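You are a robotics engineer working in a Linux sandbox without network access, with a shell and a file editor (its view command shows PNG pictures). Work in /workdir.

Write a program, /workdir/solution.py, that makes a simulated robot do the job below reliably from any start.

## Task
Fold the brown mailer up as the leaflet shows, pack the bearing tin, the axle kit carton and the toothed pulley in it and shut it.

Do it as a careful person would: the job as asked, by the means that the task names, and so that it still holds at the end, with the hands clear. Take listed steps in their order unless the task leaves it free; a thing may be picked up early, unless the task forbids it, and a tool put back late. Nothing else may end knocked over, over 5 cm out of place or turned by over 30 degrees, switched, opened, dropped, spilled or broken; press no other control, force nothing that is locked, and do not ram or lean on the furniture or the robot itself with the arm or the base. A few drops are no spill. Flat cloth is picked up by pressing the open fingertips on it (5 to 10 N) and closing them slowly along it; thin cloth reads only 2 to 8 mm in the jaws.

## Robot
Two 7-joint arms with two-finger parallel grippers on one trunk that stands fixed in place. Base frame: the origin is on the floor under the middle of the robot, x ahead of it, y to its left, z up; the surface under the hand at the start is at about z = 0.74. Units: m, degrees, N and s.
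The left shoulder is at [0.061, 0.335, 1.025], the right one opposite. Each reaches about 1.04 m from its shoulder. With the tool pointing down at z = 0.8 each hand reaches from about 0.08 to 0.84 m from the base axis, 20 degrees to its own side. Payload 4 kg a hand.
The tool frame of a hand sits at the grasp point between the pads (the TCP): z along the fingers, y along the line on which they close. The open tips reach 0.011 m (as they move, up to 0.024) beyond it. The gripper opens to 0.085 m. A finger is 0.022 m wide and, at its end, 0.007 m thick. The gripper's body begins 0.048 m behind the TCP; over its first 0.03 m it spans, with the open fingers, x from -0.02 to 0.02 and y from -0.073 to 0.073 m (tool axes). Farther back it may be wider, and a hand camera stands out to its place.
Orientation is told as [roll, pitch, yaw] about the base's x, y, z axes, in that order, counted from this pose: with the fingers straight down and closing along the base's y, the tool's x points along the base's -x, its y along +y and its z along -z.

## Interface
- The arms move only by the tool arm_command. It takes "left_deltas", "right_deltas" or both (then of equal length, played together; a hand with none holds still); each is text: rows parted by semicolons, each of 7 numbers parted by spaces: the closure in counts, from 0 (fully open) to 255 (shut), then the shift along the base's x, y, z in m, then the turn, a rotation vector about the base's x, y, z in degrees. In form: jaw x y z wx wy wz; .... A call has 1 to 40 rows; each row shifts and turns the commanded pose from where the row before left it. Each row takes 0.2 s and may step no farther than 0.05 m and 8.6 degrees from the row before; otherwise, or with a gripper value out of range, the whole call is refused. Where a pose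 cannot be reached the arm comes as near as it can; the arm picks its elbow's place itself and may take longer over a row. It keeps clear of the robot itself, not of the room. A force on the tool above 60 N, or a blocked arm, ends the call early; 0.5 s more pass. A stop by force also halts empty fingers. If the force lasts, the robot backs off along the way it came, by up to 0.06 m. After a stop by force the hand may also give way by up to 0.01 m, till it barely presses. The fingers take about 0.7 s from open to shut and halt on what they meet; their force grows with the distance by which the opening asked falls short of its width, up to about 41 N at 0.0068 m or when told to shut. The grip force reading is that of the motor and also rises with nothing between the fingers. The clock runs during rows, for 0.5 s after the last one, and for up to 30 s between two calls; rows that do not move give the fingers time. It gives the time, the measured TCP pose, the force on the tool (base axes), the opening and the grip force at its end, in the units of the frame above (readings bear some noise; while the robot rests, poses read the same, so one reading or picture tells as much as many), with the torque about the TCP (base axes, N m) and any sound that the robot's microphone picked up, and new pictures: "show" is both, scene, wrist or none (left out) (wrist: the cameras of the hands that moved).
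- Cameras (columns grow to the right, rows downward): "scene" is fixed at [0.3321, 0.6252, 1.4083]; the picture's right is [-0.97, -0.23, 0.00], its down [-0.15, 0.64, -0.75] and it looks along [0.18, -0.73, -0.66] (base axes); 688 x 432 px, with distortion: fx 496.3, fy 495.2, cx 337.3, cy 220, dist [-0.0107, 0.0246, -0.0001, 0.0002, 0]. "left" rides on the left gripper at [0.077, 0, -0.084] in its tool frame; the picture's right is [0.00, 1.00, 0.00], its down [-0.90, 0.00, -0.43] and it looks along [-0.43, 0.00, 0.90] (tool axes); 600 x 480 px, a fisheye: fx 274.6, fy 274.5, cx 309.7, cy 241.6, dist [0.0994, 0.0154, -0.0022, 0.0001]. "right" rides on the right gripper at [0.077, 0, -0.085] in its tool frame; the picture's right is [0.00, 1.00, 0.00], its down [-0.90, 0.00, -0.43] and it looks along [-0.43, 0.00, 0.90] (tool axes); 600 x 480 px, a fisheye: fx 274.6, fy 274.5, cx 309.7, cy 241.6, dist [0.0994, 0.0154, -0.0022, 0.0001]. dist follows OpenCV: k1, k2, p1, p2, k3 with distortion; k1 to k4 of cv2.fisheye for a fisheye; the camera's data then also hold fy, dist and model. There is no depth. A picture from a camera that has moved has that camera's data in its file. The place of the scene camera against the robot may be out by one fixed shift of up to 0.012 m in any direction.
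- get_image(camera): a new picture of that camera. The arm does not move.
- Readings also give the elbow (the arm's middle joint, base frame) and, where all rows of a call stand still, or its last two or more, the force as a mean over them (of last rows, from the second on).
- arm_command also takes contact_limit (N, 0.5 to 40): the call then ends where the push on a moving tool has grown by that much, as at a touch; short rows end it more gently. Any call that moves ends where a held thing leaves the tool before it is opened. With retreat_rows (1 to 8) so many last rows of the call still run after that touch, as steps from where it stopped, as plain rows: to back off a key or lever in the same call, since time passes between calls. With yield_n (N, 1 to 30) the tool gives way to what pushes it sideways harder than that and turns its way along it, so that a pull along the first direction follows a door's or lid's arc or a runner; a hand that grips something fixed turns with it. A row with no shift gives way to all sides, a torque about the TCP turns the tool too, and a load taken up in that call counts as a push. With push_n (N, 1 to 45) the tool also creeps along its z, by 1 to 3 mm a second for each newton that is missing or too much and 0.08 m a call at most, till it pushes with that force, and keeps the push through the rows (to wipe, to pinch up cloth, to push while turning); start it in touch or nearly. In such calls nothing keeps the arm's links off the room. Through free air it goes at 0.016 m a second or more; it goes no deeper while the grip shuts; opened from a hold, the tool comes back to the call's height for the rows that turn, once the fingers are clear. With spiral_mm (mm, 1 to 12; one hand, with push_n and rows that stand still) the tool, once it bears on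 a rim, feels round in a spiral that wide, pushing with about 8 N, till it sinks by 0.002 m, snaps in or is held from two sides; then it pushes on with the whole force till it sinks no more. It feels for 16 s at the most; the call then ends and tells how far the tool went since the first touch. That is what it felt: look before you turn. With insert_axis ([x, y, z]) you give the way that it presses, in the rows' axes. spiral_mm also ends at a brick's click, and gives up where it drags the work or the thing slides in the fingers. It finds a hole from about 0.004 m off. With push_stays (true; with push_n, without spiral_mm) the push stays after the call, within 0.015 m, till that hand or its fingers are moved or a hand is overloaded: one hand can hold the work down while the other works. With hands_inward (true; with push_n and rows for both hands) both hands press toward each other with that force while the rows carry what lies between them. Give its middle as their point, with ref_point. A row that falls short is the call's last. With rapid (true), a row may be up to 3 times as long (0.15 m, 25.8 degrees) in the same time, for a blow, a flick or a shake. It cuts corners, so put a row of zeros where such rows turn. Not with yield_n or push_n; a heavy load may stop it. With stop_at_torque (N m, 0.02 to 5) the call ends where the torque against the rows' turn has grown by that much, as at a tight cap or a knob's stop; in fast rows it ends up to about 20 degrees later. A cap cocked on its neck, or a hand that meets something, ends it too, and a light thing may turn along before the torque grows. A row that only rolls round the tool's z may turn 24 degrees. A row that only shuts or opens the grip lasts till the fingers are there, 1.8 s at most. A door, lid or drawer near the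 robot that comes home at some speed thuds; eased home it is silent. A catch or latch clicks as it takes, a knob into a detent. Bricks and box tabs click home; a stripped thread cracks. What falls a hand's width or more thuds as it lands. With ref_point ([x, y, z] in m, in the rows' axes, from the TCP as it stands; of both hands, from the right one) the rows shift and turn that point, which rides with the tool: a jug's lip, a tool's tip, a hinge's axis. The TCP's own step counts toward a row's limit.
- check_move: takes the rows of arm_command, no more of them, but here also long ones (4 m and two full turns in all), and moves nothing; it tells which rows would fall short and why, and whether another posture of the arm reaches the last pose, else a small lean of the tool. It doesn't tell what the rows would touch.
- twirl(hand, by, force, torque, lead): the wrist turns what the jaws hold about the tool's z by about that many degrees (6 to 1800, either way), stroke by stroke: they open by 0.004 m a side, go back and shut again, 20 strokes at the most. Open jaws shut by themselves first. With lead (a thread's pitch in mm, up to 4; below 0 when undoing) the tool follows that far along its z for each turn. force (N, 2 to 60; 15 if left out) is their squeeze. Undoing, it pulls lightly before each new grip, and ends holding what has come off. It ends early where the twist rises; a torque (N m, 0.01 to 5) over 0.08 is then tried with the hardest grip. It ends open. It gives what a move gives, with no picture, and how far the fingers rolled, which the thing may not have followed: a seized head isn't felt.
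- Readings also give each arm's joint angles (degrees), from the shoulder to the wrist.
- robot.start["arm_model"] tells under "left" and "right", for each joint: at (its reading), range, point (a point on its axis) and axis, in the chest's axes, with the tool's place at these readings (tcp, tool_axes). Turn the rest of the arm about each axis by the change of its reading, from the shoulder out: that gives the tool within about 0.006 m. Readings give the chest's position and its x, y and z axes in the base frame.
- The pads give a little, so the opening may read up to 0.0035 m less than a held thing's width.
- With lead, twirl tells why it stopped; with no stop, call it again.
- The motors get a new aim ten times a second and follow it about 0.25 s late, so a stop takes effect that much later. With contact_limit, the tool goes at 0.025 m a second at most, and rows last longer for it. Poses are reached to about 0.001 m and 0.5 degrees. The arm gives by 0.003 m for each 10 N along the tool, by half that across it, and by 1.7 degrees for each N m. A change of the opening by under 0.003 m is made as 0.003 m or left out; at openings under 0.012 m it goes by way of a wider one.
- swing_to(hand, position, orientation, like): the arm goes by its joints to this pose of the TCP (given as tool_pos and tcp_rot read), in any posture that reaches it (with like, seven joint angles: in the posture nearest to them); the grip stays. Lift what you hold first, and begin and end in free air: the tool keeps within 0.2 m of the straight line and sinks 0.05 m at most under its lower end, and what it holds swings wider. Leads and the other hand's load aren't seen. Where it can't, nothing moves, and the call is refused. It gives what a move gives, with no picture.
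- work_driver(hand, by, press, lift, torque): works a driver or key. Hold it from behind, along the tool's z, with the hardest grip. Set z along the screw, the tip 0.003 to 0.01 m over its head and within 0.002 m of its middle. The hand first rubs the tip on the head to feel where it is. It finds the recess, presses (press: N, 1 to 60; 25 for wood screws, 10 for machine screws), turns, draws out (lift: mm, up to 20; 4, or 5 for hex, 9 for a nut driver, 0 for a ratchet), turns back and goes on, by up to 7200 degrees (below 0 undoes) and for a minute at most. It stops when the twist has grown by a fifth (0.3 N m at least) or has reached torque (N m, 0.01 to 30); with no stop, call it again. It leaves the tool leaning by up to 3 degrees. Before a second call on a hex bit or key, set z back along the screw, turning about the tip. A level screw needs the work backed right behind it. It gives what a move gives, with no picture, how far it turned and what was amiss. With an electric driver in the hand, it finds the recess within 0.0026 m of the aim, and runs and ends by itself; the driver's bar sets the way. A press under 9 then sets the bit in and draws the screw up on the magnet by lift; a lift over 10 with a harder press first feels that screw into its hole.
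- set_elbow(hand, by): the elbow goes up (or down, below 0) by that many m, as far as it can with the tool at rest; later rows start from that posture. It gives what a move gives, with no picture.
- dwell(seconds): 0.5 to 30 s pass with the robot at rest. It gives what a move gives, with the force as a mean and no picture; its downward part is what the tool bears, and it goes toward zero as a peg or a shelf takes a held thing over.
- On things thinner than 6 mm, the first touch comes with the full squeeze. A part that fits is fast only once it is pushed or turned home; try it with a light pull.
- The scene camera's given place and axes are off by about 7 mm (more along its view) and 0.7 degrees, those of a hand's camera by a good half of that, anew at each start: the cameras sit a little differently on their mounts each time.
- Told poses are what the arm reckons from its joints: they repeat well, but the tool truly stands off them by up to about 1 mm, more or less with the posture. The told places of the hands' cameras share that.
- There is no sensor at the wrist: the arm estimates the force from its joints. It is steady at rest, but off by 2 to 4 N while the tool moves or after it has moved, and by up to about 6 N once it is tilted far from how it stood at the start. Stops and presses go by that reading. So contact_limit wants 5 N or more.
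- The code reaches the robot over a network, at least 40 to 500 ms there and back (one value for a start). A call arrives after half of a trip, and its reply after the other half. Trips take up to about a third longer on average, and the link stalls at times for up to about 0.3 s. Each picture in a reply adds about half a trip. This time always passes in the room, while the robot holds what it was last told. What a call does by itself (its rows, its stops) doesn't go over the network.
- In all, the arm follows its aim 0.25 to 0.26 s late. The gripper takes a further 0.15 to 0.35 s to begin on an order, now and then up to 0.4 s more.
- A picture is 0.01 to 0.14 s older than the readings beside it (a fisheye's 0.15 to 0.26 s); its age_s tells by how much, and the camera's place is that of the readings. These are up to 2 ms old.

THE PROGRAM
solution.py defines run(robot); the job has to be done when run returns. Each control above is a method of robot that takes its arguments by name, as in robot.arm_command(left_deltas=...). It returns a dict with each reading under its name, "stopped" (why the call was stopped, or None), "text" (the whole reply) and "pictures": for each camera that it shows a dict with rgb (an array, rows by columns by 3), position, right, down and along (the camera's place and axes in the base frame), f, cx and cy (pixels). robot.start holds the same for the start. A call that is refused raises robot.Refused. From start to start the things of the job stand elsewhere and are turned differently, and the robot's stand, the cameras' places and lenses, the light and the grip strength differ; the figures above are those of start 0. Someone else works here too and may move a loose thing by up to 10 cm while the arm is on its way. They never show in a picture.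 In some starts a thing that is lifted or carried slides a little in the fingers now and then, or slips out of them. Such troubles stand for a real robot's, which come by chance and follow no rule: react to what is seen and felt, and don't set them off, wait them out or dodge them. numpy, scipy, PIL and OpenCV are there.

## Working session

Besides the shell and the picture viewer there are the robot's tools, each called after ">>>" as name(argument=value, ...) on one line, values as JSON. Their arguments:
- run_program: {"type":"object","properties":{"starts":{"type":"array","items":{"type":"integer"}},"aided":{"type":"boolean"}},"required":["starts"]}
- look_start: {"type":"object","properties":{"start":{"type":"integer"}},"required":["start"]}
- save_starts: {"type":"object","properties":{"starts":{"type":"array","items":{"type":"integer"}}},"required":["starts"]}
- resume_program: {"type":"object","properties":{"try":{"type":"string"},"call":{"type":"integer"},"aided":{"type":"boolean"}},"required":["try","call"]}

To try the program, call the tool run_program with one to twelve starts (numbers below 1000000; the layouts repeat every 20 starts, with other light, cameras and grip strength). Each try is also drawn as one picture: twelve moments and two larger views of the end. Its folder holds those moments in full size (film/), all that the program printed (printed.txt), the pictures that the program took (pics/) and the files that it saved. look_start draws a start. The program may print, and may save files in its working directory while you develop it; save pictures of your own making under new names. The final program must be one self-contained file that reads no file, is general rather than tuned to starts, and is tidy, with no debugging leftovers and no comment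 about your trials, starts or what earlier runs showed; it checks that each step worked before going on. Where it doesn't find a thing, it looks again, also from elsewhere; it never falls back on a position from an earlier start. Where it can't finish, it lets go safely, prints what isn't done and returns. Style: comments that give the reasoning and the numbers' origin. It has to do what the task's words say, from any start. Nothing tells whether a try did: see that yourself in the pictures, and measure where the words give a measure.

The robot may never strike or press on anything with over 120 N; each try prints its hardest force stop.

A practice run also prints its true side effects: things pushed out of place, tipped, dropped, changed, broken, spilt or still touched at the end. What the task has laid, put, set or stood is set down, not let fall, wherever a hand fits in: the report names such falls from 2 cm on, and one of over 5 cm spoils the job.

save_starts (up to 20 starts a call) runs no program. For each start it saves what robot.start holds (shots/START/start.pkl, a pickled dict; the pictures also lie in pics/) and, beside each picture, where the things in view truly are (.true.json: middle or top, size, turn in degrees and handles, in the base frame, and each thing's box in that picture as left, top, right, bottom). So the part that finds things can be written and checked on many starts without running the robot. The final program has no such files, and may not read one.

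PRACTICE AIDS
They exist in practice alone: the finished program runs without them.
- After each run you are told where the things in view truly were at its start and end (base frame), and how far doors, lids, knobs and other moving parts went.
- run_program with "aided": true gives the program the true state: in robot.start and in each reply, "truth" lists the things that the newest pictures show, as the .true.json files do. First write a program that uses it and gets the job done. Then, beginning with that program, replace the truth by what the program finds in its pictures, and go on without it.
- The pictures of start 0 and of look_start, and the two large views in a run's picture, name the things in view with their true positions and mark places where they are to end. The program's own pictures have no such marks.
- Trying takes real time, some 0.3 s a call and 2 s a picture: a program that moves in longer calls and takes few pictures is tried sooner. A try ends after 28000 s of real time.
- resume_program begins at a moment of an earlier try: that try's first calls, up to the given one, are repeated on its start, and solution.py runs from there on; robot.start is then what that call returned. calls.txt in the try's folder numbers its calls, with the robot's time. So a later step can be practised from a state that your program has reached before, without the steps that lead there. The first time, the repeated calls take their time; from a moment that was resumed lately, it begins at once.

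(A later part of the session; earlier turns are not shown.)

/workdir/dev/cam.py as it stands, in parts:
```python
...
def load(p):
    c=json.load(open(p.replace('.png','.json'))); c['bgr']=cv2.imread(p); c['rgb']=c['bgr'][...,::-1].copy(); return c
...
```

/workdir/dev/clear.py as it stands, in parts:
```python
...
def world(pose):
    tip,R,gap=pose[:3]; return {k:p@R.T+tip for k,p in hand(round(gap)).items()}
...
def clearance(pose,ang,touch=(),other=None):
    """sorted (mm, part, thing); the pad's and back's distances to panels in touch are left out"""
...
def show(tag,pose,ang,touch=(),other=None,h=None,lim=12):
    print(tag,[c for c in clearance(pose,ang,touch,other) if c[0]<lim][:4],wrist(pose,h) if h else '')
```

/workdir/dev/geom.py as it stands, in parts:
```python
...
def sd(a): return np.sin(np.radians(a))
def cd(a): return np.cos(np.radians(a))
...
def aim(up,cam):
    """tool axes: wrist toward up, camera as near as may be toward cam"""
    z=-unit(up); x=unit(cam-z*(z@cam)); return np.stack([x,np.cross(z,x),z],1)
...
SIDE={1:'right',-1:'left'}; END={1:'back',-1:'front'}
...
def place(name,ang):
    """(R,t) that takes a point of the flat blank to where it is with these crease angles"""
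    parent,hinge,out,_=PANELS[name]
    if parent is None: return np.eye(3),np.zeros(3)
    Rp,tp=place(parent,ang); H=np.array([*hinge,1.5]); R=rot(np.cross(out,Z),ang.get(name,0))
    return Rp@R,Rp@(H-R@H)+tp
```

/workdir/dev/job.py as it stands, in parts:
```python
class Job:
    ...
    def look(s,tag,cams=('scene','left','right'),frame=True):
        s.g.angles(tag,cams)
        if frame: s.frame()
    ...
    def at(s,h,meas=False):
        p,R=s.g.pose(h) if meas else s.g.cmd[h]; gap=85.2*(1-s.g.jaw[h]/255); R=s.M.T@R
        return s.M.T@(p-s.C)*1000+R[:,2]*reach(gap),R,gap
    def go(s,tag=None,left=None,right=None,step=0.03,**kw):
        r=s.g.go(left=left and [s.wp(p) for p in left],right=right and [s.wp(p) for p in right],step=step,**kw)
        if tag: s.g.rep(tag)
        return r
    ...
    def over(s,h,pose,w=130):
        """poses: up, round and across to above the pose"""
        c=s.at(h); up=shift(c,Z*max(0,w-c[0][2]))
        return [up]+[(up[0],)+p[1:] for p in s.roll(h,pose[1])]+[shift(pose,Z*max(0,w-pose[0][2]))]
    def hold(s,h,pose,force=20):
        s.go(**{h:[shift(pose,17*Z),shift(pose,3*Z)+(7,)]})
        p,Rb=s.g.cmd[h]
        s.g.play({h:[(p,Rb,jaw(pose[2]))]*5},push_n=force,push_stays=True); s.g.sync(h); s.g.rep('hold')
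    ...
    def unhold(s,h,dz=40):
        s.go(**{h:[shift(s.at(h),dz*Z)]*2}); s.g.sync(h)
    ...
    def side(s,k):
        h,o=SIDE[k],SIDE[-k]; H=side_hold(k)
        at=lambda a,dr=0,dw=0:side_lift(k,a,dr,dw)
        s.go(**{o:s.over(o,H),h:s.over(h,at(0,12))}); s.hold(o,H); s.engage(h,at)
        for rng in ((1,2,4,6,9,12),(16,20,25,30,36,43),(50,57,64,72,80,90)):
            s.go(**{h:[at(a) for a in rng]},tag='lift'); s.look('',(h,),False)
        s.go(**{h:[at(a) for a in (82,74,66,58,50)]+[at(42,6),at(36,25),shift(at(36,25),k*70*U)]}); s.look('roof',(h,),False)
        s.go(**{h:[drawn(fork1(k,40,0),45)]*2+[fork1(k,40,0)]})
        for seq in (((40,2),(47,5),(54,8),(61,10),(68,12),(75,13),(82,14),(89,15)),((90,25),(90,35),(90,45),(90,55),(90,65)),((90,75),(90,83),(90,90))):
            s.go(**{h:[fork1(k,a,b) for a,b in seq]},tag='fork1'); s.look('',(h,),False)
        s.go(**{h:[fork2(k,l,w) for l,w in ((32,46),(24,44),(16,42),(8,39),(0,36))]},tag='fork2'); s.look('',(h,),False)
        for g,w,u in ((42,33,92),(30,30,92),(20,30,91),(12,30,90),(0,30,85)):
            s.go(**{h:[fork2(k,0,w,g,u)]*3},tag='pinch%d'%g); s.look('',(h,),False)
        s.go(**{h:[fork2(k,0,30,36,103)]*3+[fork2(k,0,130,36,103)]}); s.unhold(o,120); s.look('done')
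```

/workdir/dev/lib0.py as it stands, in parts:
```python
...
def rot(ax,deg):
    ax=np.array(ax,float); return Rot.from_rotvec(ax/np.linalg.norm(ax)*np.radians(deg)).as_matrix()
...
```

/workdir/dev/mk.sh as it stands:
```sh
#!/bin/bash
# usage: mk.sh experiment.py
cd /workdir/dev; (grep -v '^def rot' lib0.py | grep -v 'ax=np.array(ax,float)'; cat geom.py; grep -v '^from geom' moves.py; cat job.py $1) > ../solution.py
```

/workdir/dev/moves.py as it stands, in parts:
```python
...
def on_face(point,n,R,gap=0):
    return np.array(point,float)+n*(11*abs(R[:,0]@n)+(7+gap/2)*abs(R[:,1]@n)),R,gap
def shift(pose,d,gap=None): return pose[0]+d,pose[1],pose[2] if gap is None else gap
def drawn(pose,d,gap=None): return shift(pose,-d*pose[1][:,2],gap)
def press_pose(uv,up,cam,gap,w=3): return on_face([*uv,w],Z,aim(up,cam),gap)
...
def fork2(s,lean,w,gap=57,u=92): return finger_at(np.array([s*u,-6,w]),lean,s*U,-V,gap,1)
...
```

```bash
cd /workdir; python3 -c "
import json
t=json.load(open('shots/10/pics/000_scene.true.json'))
print(t.keys() if isinstance(t,dict) else '')
for k,v in t.items():
  if isinstance(v,list):
    for x in v:
      if any(k in x['name'] for k in ('lid','tuck','tin','goal')) or x['name']=='brown mailer': print(x)
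" | cut -c1-420
cd dev; cat >> moves.py <<'E'
def finger_on(point,n,R,gap,toward):
    """pose in which the end of the finger that lies toward `toward` touches a face (normal n) at point"""
    y=R[:,1]*np.sign(R[:,1]@toward); z=R[:,2]
    stand=11*abs(R[:,0]@n)+max(-(a*y+b*z)@n for a,b in ((-3.5,0),(3.5,0),(8.5,-8)))
    return point+n*stand-y*(gap/2+3.5),R,gap
def wall_pinch(k,gap=0,w=45): return np.array([k*85.,-22,w]),aim(Z+0.1*k*U-0.05*V,-V),gap
def wing_axes(k,ang): return place('lid',ang)[0]@aim(k*U*cd(15)+V*sd(15),V)
def wing_push(k,ang,wing,off=0,gap=60):
    R,t=place(SIDE[k]+' lid wing',{**ang,SIDE[k]+' lid wing':wing})
    return finger_on(R@np.array([k*(77+48),125.6+60,-off])+t,-R@Z,wing_axes(k,ang),gap,place('lid',ang)[0]@Z)
def lid_grip(k,ang,gap=0,dw=0,u=38):
    R,t=place('lid',ang); return R@np.array([k*u,125.6+62,3+dw])+t,wing_axes(k,ang),gap
def tuck_push(k,ang,tuck,q=35,off=0):
    R,t=place('tuck flap',{**ang,'tuck flap':tuck})
    lean=np.interp(tuck+ang['lid'],[60,180],[0,28])
    return on_face(R@np.array([k*15,235.1+q,-off])+t,-R@Z,aim(Z+0.25*k*U-V*np.tan(np.radians(lean)),-V))
def lid_press(k,ang,off=0):
    R,t=place('lid',ang); return on_face(R@np.array([k*10,220,-off])+t,-R@Z,aim(Z+0.25*k*U-V*0.1,-V))
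E
cat > t4.py <<'E'
from clear import *
from moves import *
B={'back wall':86,'front wall':86,'lid':1}
for s in ('left','right'):
    B.update({s+' outer wall':90,s+' wall top':90,s+' inner wall':90,s+' front ear':90,s+' back ear':90})
show('pinch',wall_pinch(-1,8),B,('left outer wall','left inner wall','left wall top','left front ear','left back ear'),h='left')
for w in (0,20,45,70,90,110,135):
    show('wing%d'%w,wing_push(1,B,w),{**B,'right lid wing':w},(),wall_pinch(-1,8),'right')
B['right lid wing']=178
for w in (0,45,90,110,135):
    show('lwing%d'%w,wing_push(-1,B,w),{**B,'left lid wing':w},(),lid_grip(1,B,6),'left')
show('both',lid_grip(-1,B,6),{**B,'left lid wing':178},('lid','left lid wing'),lid_grip(1,B,6),'left')
B['left lid wing']=100
for L,T,q in ((45,0,45),(45,40,45),(45,80,42),(45,108,38),(55,110,35),(62,110,30),(70,106,24)):
    A={**B,'lid':L,'tuck flap':T}
    show('grip L%d'%L,lid_grip(1,A,6),A,('lid','right lid wing'),None,'right')
    show('   tuck%d'%T,tuck_push(-1,A,T,q),A,(),lid_grip(1,A,6),'left')
    R,t=place('tuck flap',A); print('      tip',R@[0,297.5,0]+t)
show('press',lid_press(-1,A),A,(),lid_grip(1,A,6),'left')
E
python3 t4.py
```

```text
dict_keys(['time_s', 'things'])
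{'name': 'brown mailer', 'centre': [0.463, 0.014, 0.741], 'size': [0.176, 0.113, 0.003], 'yaw': -86.0, 'tilt': 0, 'foot_top_z': [0.74, 0.743], 'box': [349, 216, 440, 291]}
{'name': 'bearing tin', 'centre': [0.413, 0.363, 0.748], 'size': [0.049, 0.049, 0.016], 'yaw': -91.0, 'tilt': 0, 'foot_top_z': [0.74, 0.756], 'box': [272, 169, 292, 187]}
{'name': 'brown mailer left lid wing', 'centre': [0.635, 0.13, 0.741], 'handles': [[0.644, 0.157, 0.741]], 'moves': 'turns', 'axis': [1.0, 0.07, 0.0], 'pivot': [0.635, 0.104, 0.741], 'now': 0.0, 'shut_open': [90.0, 0.0], 'box': [394, 171, 426, 201]}
pinch [(2.8, 'foll', 'left inner wall'), (2.8, 'foll', 'left wall top'), (5.7, 'foll', 'left outer wall'), (6.3, 'foll', 'left front ear')] (422, array([ 411.,  118., 1117.]))
wing0 [(0.0, 'back', 'right lid wing')] (518, array([ 562., -443.,  953.]))
wing20 [(0.2, 'back', 'right lid wing')] (499, array([ 543., -443.,  954.]))
wing45 [(-0.0, 'pad', 'right lid wing')] (477, array([ 523., -433.,  955.]))
wing70 [(-0.0, 'pad', 'right lid wing')] (461, array([ 509., -416.,  956.]))
wing90 [(-0.0, 'pad', 'right lid wing')] (453, array([ 504., -399.,  956.]))
wing110 [(0.0, 'pad', 'right lid wing')] (452, array([ 505., -383.,  956.]))
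wing135 [(0.0, 'pad', 'right lid wing')] (460, array([ 514., -365.,  956.]))
lwing0 [(0.0, 'back', 'left lid wing')] (518, array([562., 443., 953.]))
lwing45 [(-0.0, 'pad', 'left lid wing')] (477, array([523., 433., 955.]))
lwing90 [(-0.0, 'pad', 'left lid wing')] (453, array([504., 399., 956.]))
lwing110 [(0.0, 'pad', 'left lid wing')] (452, array([505., 383., 956.]))
lwing135 [(0.0, 'pad', 'left lid wing')] (460, array([514., 365., 956.]))
both [(3.0, 'foll', 'left lid wing'), (3.0, 'link', 'lid')] (462, array([518., 361., 959.]))
grip L45 [(3.0, 'foll', 'right lid wing'), (3.0, 'link', 'lid')] (368, array([ 413., -361.,  922.]))
   tuck0 [(0.0, 'pad', 'tuck flap')] (489, array([ 418.,   96., 1258.]))
      tip [  0.   -50.32 201.15]
grip L45 [(3.0, 'foll', 'right lid wing'), (3.0, 'link', 'lid')] (368, array([ 413., -361.,  922.]))
   tuck40 [(-0.0, 'pad', 'tuck flap')] (436, array([ 363.,   96., 1228.]))
      tip [  0.   -71.92 164.32]
grip L45 [(3.0, 'foll', 'right lid wing'), (3.0, 'link', 'lid')] (368, array([ 413., -361.,  922.]))
   tuck80 [(0.0, 'pad', 'tuck flap')] (388, array([ 315.,   93., 1190.]))
      tip [  0.   -64.78 122.22]
grip L45 [(3.0, 'foll', 'right lid wing'), (3.0, 'link', 'lid'), (9.7, 'foll', 'tuck flap')] (368, array([ 413., -361.,  922.]))
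   tuck108 [(-0.0, 'pad', 'tuck flap')] (365, array([ 292.,   91., 1168.]))
      tip [  0.   -43.94 100.36]
grip L55 [(3.0, 'foll', 'lid'), (3.0, 'foll', 'right lid wing'), (8.4, 'foll', 'tuck flap'), (9.5, 'link', 'right outer wall')] (357, array([ 395., -361.,  903.]))
   tuck110 [(-0.0, 'pad', 'tuck flap')] (345, array([ 270.,   89., 1146.]))
      tip [  0.   -45.51  80.83]
grip L62 [(0.6, 'link', 'right outer wall'), (0.6, 'link', 'right wall top'), (1.9, 'foll', 'right inner wall'), (3.0, 'foll', 'lid')] (352, array([ 385., -361.,  888.]))
   tuck110 [(0.0, 'pad', 'tuck flap')] (334, array([ 258.,   88., 1134.]))
      tip [  0.   -45.98  67.73]
grip L70 [(-1.4, 'foll', 'right inner wall'), (-1.4, 'foll', 'right outer wall'), (-1.3, 'foll', 'right wall top'), (0.6, 'link', 'right front ear')] (351, array([ 375., -361.,  869.]))
   tuck106 [(-0.0, 'pad', 'tuck flap'), (9.5, 'pad', 'lid')] (326, array([ 249.,   88., 1123.]))
      tip [  0.   -48.88  53.39]
press [(0.0, 'pad', 'lid'), (4.7, 'pad', 'tuck flap')] (443, array([ 396.,   91., 1179.]))
```

```bash
cd /workdir/dev; sed -i 's/def lid_grip(k,ang,gap=0,dw=0,u=38)/def lid_grip(k,ang,gap=0,dw=0,u=55)/; s/125.6+62,3+dw/125.6+70,3+dw/' moves.py; python3 t4.py | grep 'grip L'
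python3 - <<'E'
import re
s=open('job.py').read()
s=s.replace('''        s.go(**{h:[fork2(k,0,30,36,103)]*3+[fork2(k,0,130,36,103)]}); s.unhold(o,120); s.look('done')
''','''        s.go(**{h:[fork2(k,0,30,36,103)]*3+[fork2(k,0,100,36,103)]}); s.look('open',(h,),False)
        s.seat(k)
        s.unhold(o,120); s.look('done')
    def seat(s,k):
        h=SIDE[k]; P=press_pose((k*84,-6),Z+0.1*k*U,-V,0,w=73)
        s.go(**{h:[shift(P,25*Z)]*3}); s.hold(h,P,15); print('top at',s.at(h,True)[0]); s.look('seat',(h,),False); s.unhold(h,60)
    def lidang(s): return {k:s.g.T[k]['now'] for k in ('back wall','lid')}
    def wing(s,k,A):
        h=SIDE[k]; p=wing_push(k,A,0,16)
        s.go(**{h:s.over(h,drawn(p,60),200)+[drawn(p,60),p]},tag='behind'); s.look('',(h,),False)
        for rng in (range(0,46,9),range(54,91,9),range(99,136,9)):
            s.go(**{h:[wing_push(k,A,w) for w in rng]},tag='wing'); s.look('',(h,),False)
        s.go(**{h:[lid_grip(k,A,g,dw,u)+(4,) for g,dw,u in ((48,0,46),(36,0,48),(24,0,52),(14,0,55),(0,0,55),(0,0,55),(0,0,55))]},tag='pinch'); s.look('',(h,),False)
''')
open('job.py','w').write(s)
E
cat > e10.py <<'E'
def run(robot):
    s=Job(robot); s.seat(1); s.side(-1)
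    s.go(left=s.over('left',wall_pinch(-1,36))+[wall_pinch(-1,36)]+[wall_pinch(-1)]*3,tag='wallpinch'); s.look('',('left',),False)
    A=s.lidang(); print(A)
    s.wing(1,A)
    s.go(left=[wall_pinch(-1,36)]*3+[wall_pinch(-1,36,130),shift(wall_pinch(-1,36,130),-130*U)])
    s.wing(-1,A)
    robot.dwell(seconds=5)
    s.go(left=[lid_grip(-1,A,g,0,u)+(4,) for g,u in ((20,55),(40,50),(60,45))]+[wing_push(-1,A,w) for w in range(135,80,-9)]+[drawn(wing_push(-1,A,90),80)]); s.look('wingrest',('left',),False)
E
./mk.sh e10.py
```

```text
grip L45 [(4.0, 'foll', 'lid'), (4.0, 'foll', 'right lid wing')] (362, array([ 408., -378.,  928.]))
grip L45 [(4.0, 'foll', 'lid'), (4.0, 'foll', 'right lid wing')] (362, array([ 408., -378.,  928.]))
grip L45 [(4.0, 'foll', 'lid'), (4.0, 'foll', 'right lid wing')] (362, array([ 408., -378.,  928.]))
grip L45 [(4.0, 'foll', 'lid'), (4.0, 'foll', 'right lid wing')] (362, array([ 408., -378.,  928.]))
grip L55 [(4.0, 'foll', 'lid'), (4.0, 'foll', 'right lid wing'), (11.5, 'foll', 'tuck flap')] (351, array([ 389., -378.,  908.]))
grip L62 [(4.0, 'foll', 'lid'), (4.0, 'foll', 'right lid wing'), (11.5, 'foll', 'tuck flap'), (11.8, 'foll', 'right outer wall')] (346, array([ 378., -378.,  892.]))
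grip L70 [(4.0, 'foll', 'lid'), (4.0, 'foll', 'right lid wing'), (5.1, 'foll', 'right outer wall'), (5.1, 'foll', 'right wall top')] (345, array([ 368., -378.,  873.]))
```

>>> resume_program(try="021_start10", call=130, aided=true)

```text
start 10: the program ran to its end; ended at 415 s after 8 calls; force stops 0; side effects: spares mailer lid is still touched; picture: runs/022_start10/film.png
truly, at the start (base frame, m): brown mailer middle [0.463, 0.014, 0.741], turned -86.0 degrees; bearing tin middle [0.413, 0.363, 0.748], turned -91.0 degrees; brown mailer inside top [0.467, 0.015, 0.743], turned -86.0 degrees; axle kit carton middle [0.435, -0.304, 0.748], turned -79.0 degrees; toothed pulley middle [0.547, -0.26, 0.748], turned -85.0 degrees; brown mailer right inner wall middle [0.477, -0.183, 0.741], turned to 0.0 degrees (shut 90.0, open 0.0); brown mailer right wall top middle [0.474, -0.146, 0.741], turned to 0.0 degrees (shut 90.0, open 0.0); brown mailer left inner wall middle [0.448, 0.212, 0.741], turned to 0.0 degrees (shut 90.0, open 0.0); brown mailer right outer wall middle [0.472, -0.108, 0.741], turned to -0.0 degrees (shut 90.0, open 0.0); brown mailer left wall top middle [0.451, 0.175, 0.741], turned to 0.0 degrees (shut 90.0, open 0.0); brown mailer left outer wall middle [0.454, 0.137, 0.741], turned to -0.0 degrees (shut 90.0, open 0.0); brown mailer left back ear middle [0.544, 0.131, 0.741], turned to 0.0 degrees (shut 90.0, open 0.0); brown mailer right front ear middle [0.381, -0.102, 0.741], turned to -0.0 degrees (shut 90.0, open 0.0); brown mailer right back ear middle [0.56, -0.089, 0.741], turned to 0.0 degrees (shut 90.0, open 0.0); brown mailer left lid wing middle [0.635, 0.13, 0.741], turned to 0.0 degrees (shut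 90.0, open 0.0); brown mailer left front ear middle [0.365, 0.117, 0.741], turned to -0.0 degrees (shut 90.0, open 0.0)
truly, at the end (base frame, m): brown mailer middle [0.497, 0.006, 0.75], turned -88.0 degrees; bearing tin middle [0.413, 0.363, 0.748], turned -91.0 degrees; brown mailer inside top [0.501, 0.007, 0.751], turned -88.0 degrees; axle kit carton middle [0.435, -0.304, 0.748], turned -79.0 degrees; toothed pulley middle [0.547, -0.26, 0.748], turned -85.0 degrees; brown mailer lid middle [0.577, 0.009, 0.863], turned to -2.1 degrees (shut 90.0, open 0.0); brown mailer front wall middle [0.445, 0.005, 0.792], turned to 88.1 degrees (shut 90.0, open 0.0); brown mailer right front ear middle [0.472, -0.079, 0.788], turned to 89.5 degrees (shut 90.0, open 0.0); brown mailer right wall top middle [0.509, -0.078, 0.818], turned to 82.6 degrees (shut 90.0, open 0.0); brown mailer right lid wing middle [0.58, -0.094, 0.863], turned to 0.2 degrees (shut 90.0, open 0.0); brown mailer right inner wall middle [0.504, -0.075, 0.785], turned to 96.7 degrees (shut 90.0, open 0.0); brown mailer right outer wall middle [0.504, -0.082, 0.784], turned to 89.6 degrees (shut 90.0, open 0.0); brown mailer left lid wing middle [0.574, 0.111, 0.863], turned to 0.1 degrees (shut 90.0, open 0.0); brown mailer back wall middle [0.559, 0.008, 0.776], turned to 87.7 degrees (shut 90.0, open 0.0); brown mailer right back ear middle [0.536, -0.078, 0.779], turned to 89.5 degrees (shut 90.0, open 0.0); brown mailer left front ear middle [0.438, 0.115, 0.791], turned to -7.9 degrees (shut 90.0, open 0.0)
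truly, parts that move: brown mailer right inner wall turns from 90 (shut) to 0 (open) degrees: 0 at the start, 0 to 108.8 on the way, 96.7 at the end; brown mailer right wall top turns from 90 (shut) to 0 (open) degrees: 0 at the start, 0 to 96.7 on the way, 82.6 at the end; brown mailer left inner wall turns from 90 (shut) to 0 (open) degrees: 0 at the start, 0 to 0.7 on the way, 0.7 at the end; brown mailer right outer wall turns from 90 (shut) to 0 (open) degrees: -0 at the start, -0 to 90.6 on the way, 89.6 at the end; brown mailer left wall top turns from 90 (shut) to 0 (open) degrees: 0 at the start, -0.7 to 0 on the way, -0.7 at the end; brown mailer left outer wall turns from 90 (shut) to 0 (open) degrees: -0 at the start, -0 to 0.1 on the way, 0.1 at the end; brown mailer left back ear turns from 90 (shut) to 0 (open) degrees: 0 at the start, -5.7 to 0 on the way, -5.6 at the end; brown mailer right front ear turns from 90 (shut) to 0 (open) degrees: -0 at the start, -0 to 95.2 on the way, 89.5 at the end
  >> ['heard: click, click']
hold t=403.9 | l e=[-0.2 0.0 0.2] 0.1d F=[-0.7, -1.6, -0.4] g=0.0000 | r e=[0.0 0.0 0.0] 0.0d F=[-4.4, -3.7, 15.0] g=0.0000
top at [82.92 -6.2  72.14]
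seat BW=87 FW=87 lid=1 RBE=90 RFE=90 RIW=97 ROW=90 RWT=83 | M ([0.461, 0.007, 0.741], -84.0, 0)
  >> ['stops so far: 1']
  stopped: stopped in row 20 (left hand): the arm was blocked (hand on the other arm); the commanded 
  >> ['stops so far: 2']
  stopped: stopped in row 10 (left hand): the arm was blocked (hand on the other arm); the commanded 
  >> ['stops so far: 2']
FAR ['right'] [[33.5, 41.3, 2.4, 74.4, -4.7, 56.2, -17.1], [27.1, 34.2, -18.2, 105.0, 19.8, 36.4, -30.5]] [[0.2948, 0.181, 1.3411], [0.2721, -0.2279, 1.3741]] [[0.5647, -0.0048, 0.8985], [0.4296, -0.0314, 0.8384]]
```

```bash
cd /workdir
cd dev; cat > t5.py <<'E'
from clear import *
from moves import *
def axes(k,e,t,y,r):
    up=(k*U*cd(y)+e*V*sd(y))*cd(t)+Z*sd(t)
    return rot(up,-k*e*r)@aim(up,Z)
def earfork(k,e,R,wall,ear,gap,rho,r,off=0):
    Rp,t=place('%s %s ear'%(SIDE[k],END[e]),{END[e]+' wall':wall,'%s %s ear'%(SIDE[k],END[e]):ear})
    return finger_on(Rp@np.array([k*(85+rho),e*(56.5+r),-off])+t,-Rp@Z,R,gap,-e*V)
def outer_gap(k,e,R,wall,ear,rho,r):
    # gap at which the outer finger just touches the wall's outer face
    for g in np.arange(60,3,-1):
        p=earfork(k,e,R,wall,ear,g,rho,r); W=world(p)['pad']
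        Rw,t=place(END[e]+' wall',{END[e]+' wall':wall}); q=(W-t)@Rw
        y=R[:,1]*np.sign(R[:,1]@(e*V)); m=((W-p[0])@y>0)&(k*q[:,0]<86)
        if m.any() and q[m,2].max()>0: return g
    return 0
if __name__=='__main__':
  for t,y,r in ((18,0,25),(18,10,20),(18,15,15),(20,12,28),(16,15,22),(22,15,30),(16,20,15)):
    R=axes(1,1,t,y,r); o=[]
    for ear in (0,45,90,120,145,165):
        wall=84 if ear<140 else 91
        g=60 if ear<140 else outer_gap(1,1,R,wall,ear,36,38)
        p=earfork(1,1,R,wall,ear,g,36,38)
        c=clearance(p,{'back wall':wall,'front wall':85,'right back ear':ear},('right back ear','back wall'))
        c=[x for x in c if not(x[1] in('pad','back'))]
        o.append('%d:g%d %s'%(ear,g,' '.join('%.0f/%s/%s'%(a,b,''.join(w[0] for w in d.split())) for a,b,d in c[:2])))
    print((t,y,r),R[:,0],' | '.join(o))
E
python3 t5.py
```

```text
(18, 0, 25) [-0.28  0.42  0.86] 0:g60 -5/box/t 12/foll/rbe | 45:g60 -2/box/t 2/box/riw | 90:g60 -1/box/riw -0/box/t | 120:g60 -2/box/riw -0/box/t | 145:g35 -1/box/riw 0/cam/rlw | 165:g24 2/box/riw 4/foll/bw
(18, 10, 20) [-0.35  0.29  0.89] 0:g60 -3/box/t 13/foll/rbe | 45:g60 1/box/t 11/box/riw | 90:g60 2/box/t 7/box/riw | 120:g60 2/box/t 3/cam/rlw | 145:g31 4/box/t 5/box/riw | 165:g20 3/link/bw 3/link/rbe
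(18, 15, 15) [-0.36  0.17  0.92] 0:g60 0/box/t 13/foll/rbe | 45:g60 4/box/t 16/box/riw | 90:g60 4/cam/rlw 5/box/t | 120:g60 3/cam/rlw 5/box/t | 145:g29 6/box/t 7/cam/rlw | 165:g18 1/link/bw 1/link/rbe
(20, 12, 28) [-0.39  0.4   0.83] 0:g60 -2/box/t 14/foll/rbe | 45:g60 1/box/t 13/box/riw | 90:g60 3/box/t 8/box/riw | 120:g60 3/box/t 7/box/riw | 145:g35 6/box/t 6/box/riw | 165:g24 1/link/bw 1/link/rbe
(16, 15, 22) [-0.34  0.3   0.89] 0:g60 -8/box/t 14/foll/rbe | 45:g60 -4/box/t 10/box/riw | 90:g60 -3/box/t 6/box/riw | 120:g60 -3/box/t 6/box/riw | 145:g32 -0/box/t 4/box/riw | 165:g21 -1/link/bw -1/link/rbe
(22, 15, 30) [-0.44  0.4   0.8 ] 0:g60 14/foll/rbe 35/box/riw | 45:g60 18/box/riw 22/foll/rbe | 90:g60 12/box/riw 16/cam/rlw | 120:g60 12/box/riw 15/cam/rlw | 145:g36 7/link/rlw 9/foll/rbe | 165:g25 -1/link/bw -0/link/rbe
(16, 20, 15) [-0.34  0.15  0.93] 0:g60 -3/box/t 14/foll/rbe | 45:g60 -0/box/t 21/box/riw | 90:g60 1/box/t 10/cam/rlw | 120:g60 1/box/t 9/cam/rlw | 145:g29 2/box/t 8/link/rlw | 165:g18 -1/foll/bw -1/foll/rbe
```

```bash
cd /workdir
grep -h "grip t\|edge t\|lifted t" runs/017_start10/printed.txt | cut -c1-170; python3 -c "
import pickle
s=pickle.load(open('shots/10/start.pkl','rb'))
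print([k for k in s]); print({k:(v if k!='rgb' else v.shape) for k,v in s['pictures']['left'].items()})
for h in ('left','right'): print(h,[j['range'] for j in s['arm_model'][h]['joints']] if 'joints' in s['arm_model'][h] else s['arm_model'][h])
"; grep -h -m2 "stopped" runs/0{17,18,22}*/printed.txt | cut -c1-200; ls runs/022_start10 runs/021_start10/pics | head -20
```

```text
edge t=14.6 | l e=[0.1 -0.1 0.0] 0.0d F=[-4.0, 7.2, 18.5] g=0.0416 | r e=[0.2 -5.5 1.0] 0.7d F=[-0.4, -8.4, 3.1] g=0.0376
lifted t=18.3 | l e=[0.0 0.1 0.0] 0.5d F=[-4.4, 7.6, 18.8] g=0.0412 | r e=[-0.4 -1.9 -1.1] 0.1d F=[0.2, -2.1, -1.4] g=0.0360
grip t=21.6 | l e=[0.9 0.0 -0.3] 0.3d F=[-3.3, 7.3, 17.0] g=0.0416 | r e=[0.2 -0.1 1.0] 0.3d F=[1.0, -1.6, -0.2] g=0.0032
edge t=95.2 | l e=[0.0 0.0 0.0] 0.0d F=[-4.0, 3.8, 19.2] g=0.0416 | r e=[0.5 -4.8 1.1] 0.7d F=[2.5, -7.7, 1.9] g=0.0376
lifted t=99.0 | l e=[0.1 0.2 0.0] 0.5d F=[-4.1, 4.4, 18.8] g=0.0412 | r e=[-0.7 -0.5 1.0] 0.2d F=[1.1, -4.8, -1.9] g=0.0360
grip t=102.0 | l e=[-0.5 0.5 -0.2] 0.3d F=[-3.0, 5.3, 19.1] g=0.0416 | r e=[-0.2 0.9 1.3] 0.4d F=[0.9, -1.1, -1.2] g=0.0032
['stopped', 'text', 'time_s', 'left_tool_pos', 'left_tcp_rot', 'left_wrist_force', 'left_ft_torque', 'left_finger_gap', 'left_grasp_force', 'left_joint angles', 'left_elbow', 'right_tool_pos', 'right_tcp_rot', 'right_wrist_force', 'right_ft_torque', 'right_finger_gap', 'right_grasp_force', 'right_joint angles', 'right_elbow', 'chest position', 'chest axes', 'pictures', 'arm_model']
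{'position': array([0.4245, 0.2087, 1.1186]), 'right': array([6.e-04, 1.e+00, 7.e-04]), 'down': array([ 9.023e-01, -9.000e-04,  4.312e-01]), 'along': array([ 4.312e-01,  4.000e-04, -9.023e-01]), 'f': 274.6, 'cx': 309.7, 'cy': 241.6, 'fy': 274.5, 'dist': array([ 0.0994,  0.0154, -0.0022,  0.0001]), 'model': 'fisheye', 'age_s': 0.249, 'rgb': (480, 600, 3)}
left {'at': [-9.98, 26.01, -39.26, 81.49, 16.45, 78.28, 150.25], 'range': [[-175.0, 175.0], [-126.0, 126.0], [-175.0, 175.0], [2.0, 145.0], [-175.0, 175.0], [-117.0, 117.0], [-175.0, 175.0]], 'point': [[0.06, 0.33, -0.1284], [0.0591, 0.3353, 0.0], [0.1488, 0.3576, 0.1891], [0.237, 0.368, 0.3799], [0.4115, 0.2613, 0.3394], [0.5014, 0.2096, 0.3179], [0.5014, 0.2094, 0.1504]], 'axis': [[0.0, 0.0, -1.0], [-0.1732, 0.9849, 0.0], [0.432, 0.076, 0.8987], [0.426, 0.8611, -0.2776], [0.8501, -0.4859, -0.2029], [0.4962, 0.8682, -0.0002], [0.0001, -0.0003, -1.0]], 'slides': [False, False, False, False, False, False, False], 'tcp': [0.5014, 0.2094, 0.0084], 'tool_axes': [[-1.0, 0.0, -0.0001], [0.0, 1.0, -0.0003], [0.0001, -0.0003, -1.0]]}
right {'at': [-26.8, 27.16, -53.89, 92.58, 22.71, 71.99, 148.65], 'range': [[-175.0, 175.0], [-126.0, 126.0], [-175.0, 175.0], [2.0, 145.0], [-175.0, 175.0], [-117.0, 117.0], [-175.0, 175.0]], 'point': [[0.06, -0.33, -0.1284], [0.0576, -0.3348, 0.0], [0.1404, -0.3838, 0.1872], [0.2238, -0.4217, 0.3767], [0.3908, -0.3134, 0.3147], [0.4769, -0.261, 0.282], [0.4767, -0.2606, 0.1145]], 'axis': [[0.0, 0.0, 1.0], [0.4509, 0.8926, 0.0], [-0.4075, 0.2059, -0.8897], [-0.3758, 0.8501, 0.3688], [-0.8131, -0.4934, 0.3088], [-0.5183, 0.8552, 0.0017], [0.0005, -0.0016, 1.0]], 'slides': [False, False, False, False, False, False, False], 'tcp': [0.4766, -0.2604, -0.0275], 'tool_axes': [[-1.0, 0.0023, 0.0005], [0.0023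, 1.0, 0.0016], [-0.0005, 0.0016, -1.0]]}
  stopped: stopped in row 20 (left hand): the arm was blocked (hand on the other arm); the commanded 
  stopped: stopped in row 10 (left hand): the arm was blocked (hand on the other arm); the commanded 
runs/021_start10/pics:
120_right.json
120_right.png
127_right.json
127_right.png
129_right.json
129_right.png
131_right.json
131_right.png
133_right.json
133_right.png
137_right.json
137_right.png
139_right.json
139_right.png
141_right.json
141_right.png
143_right.json
143_right.png
145_right.json
```

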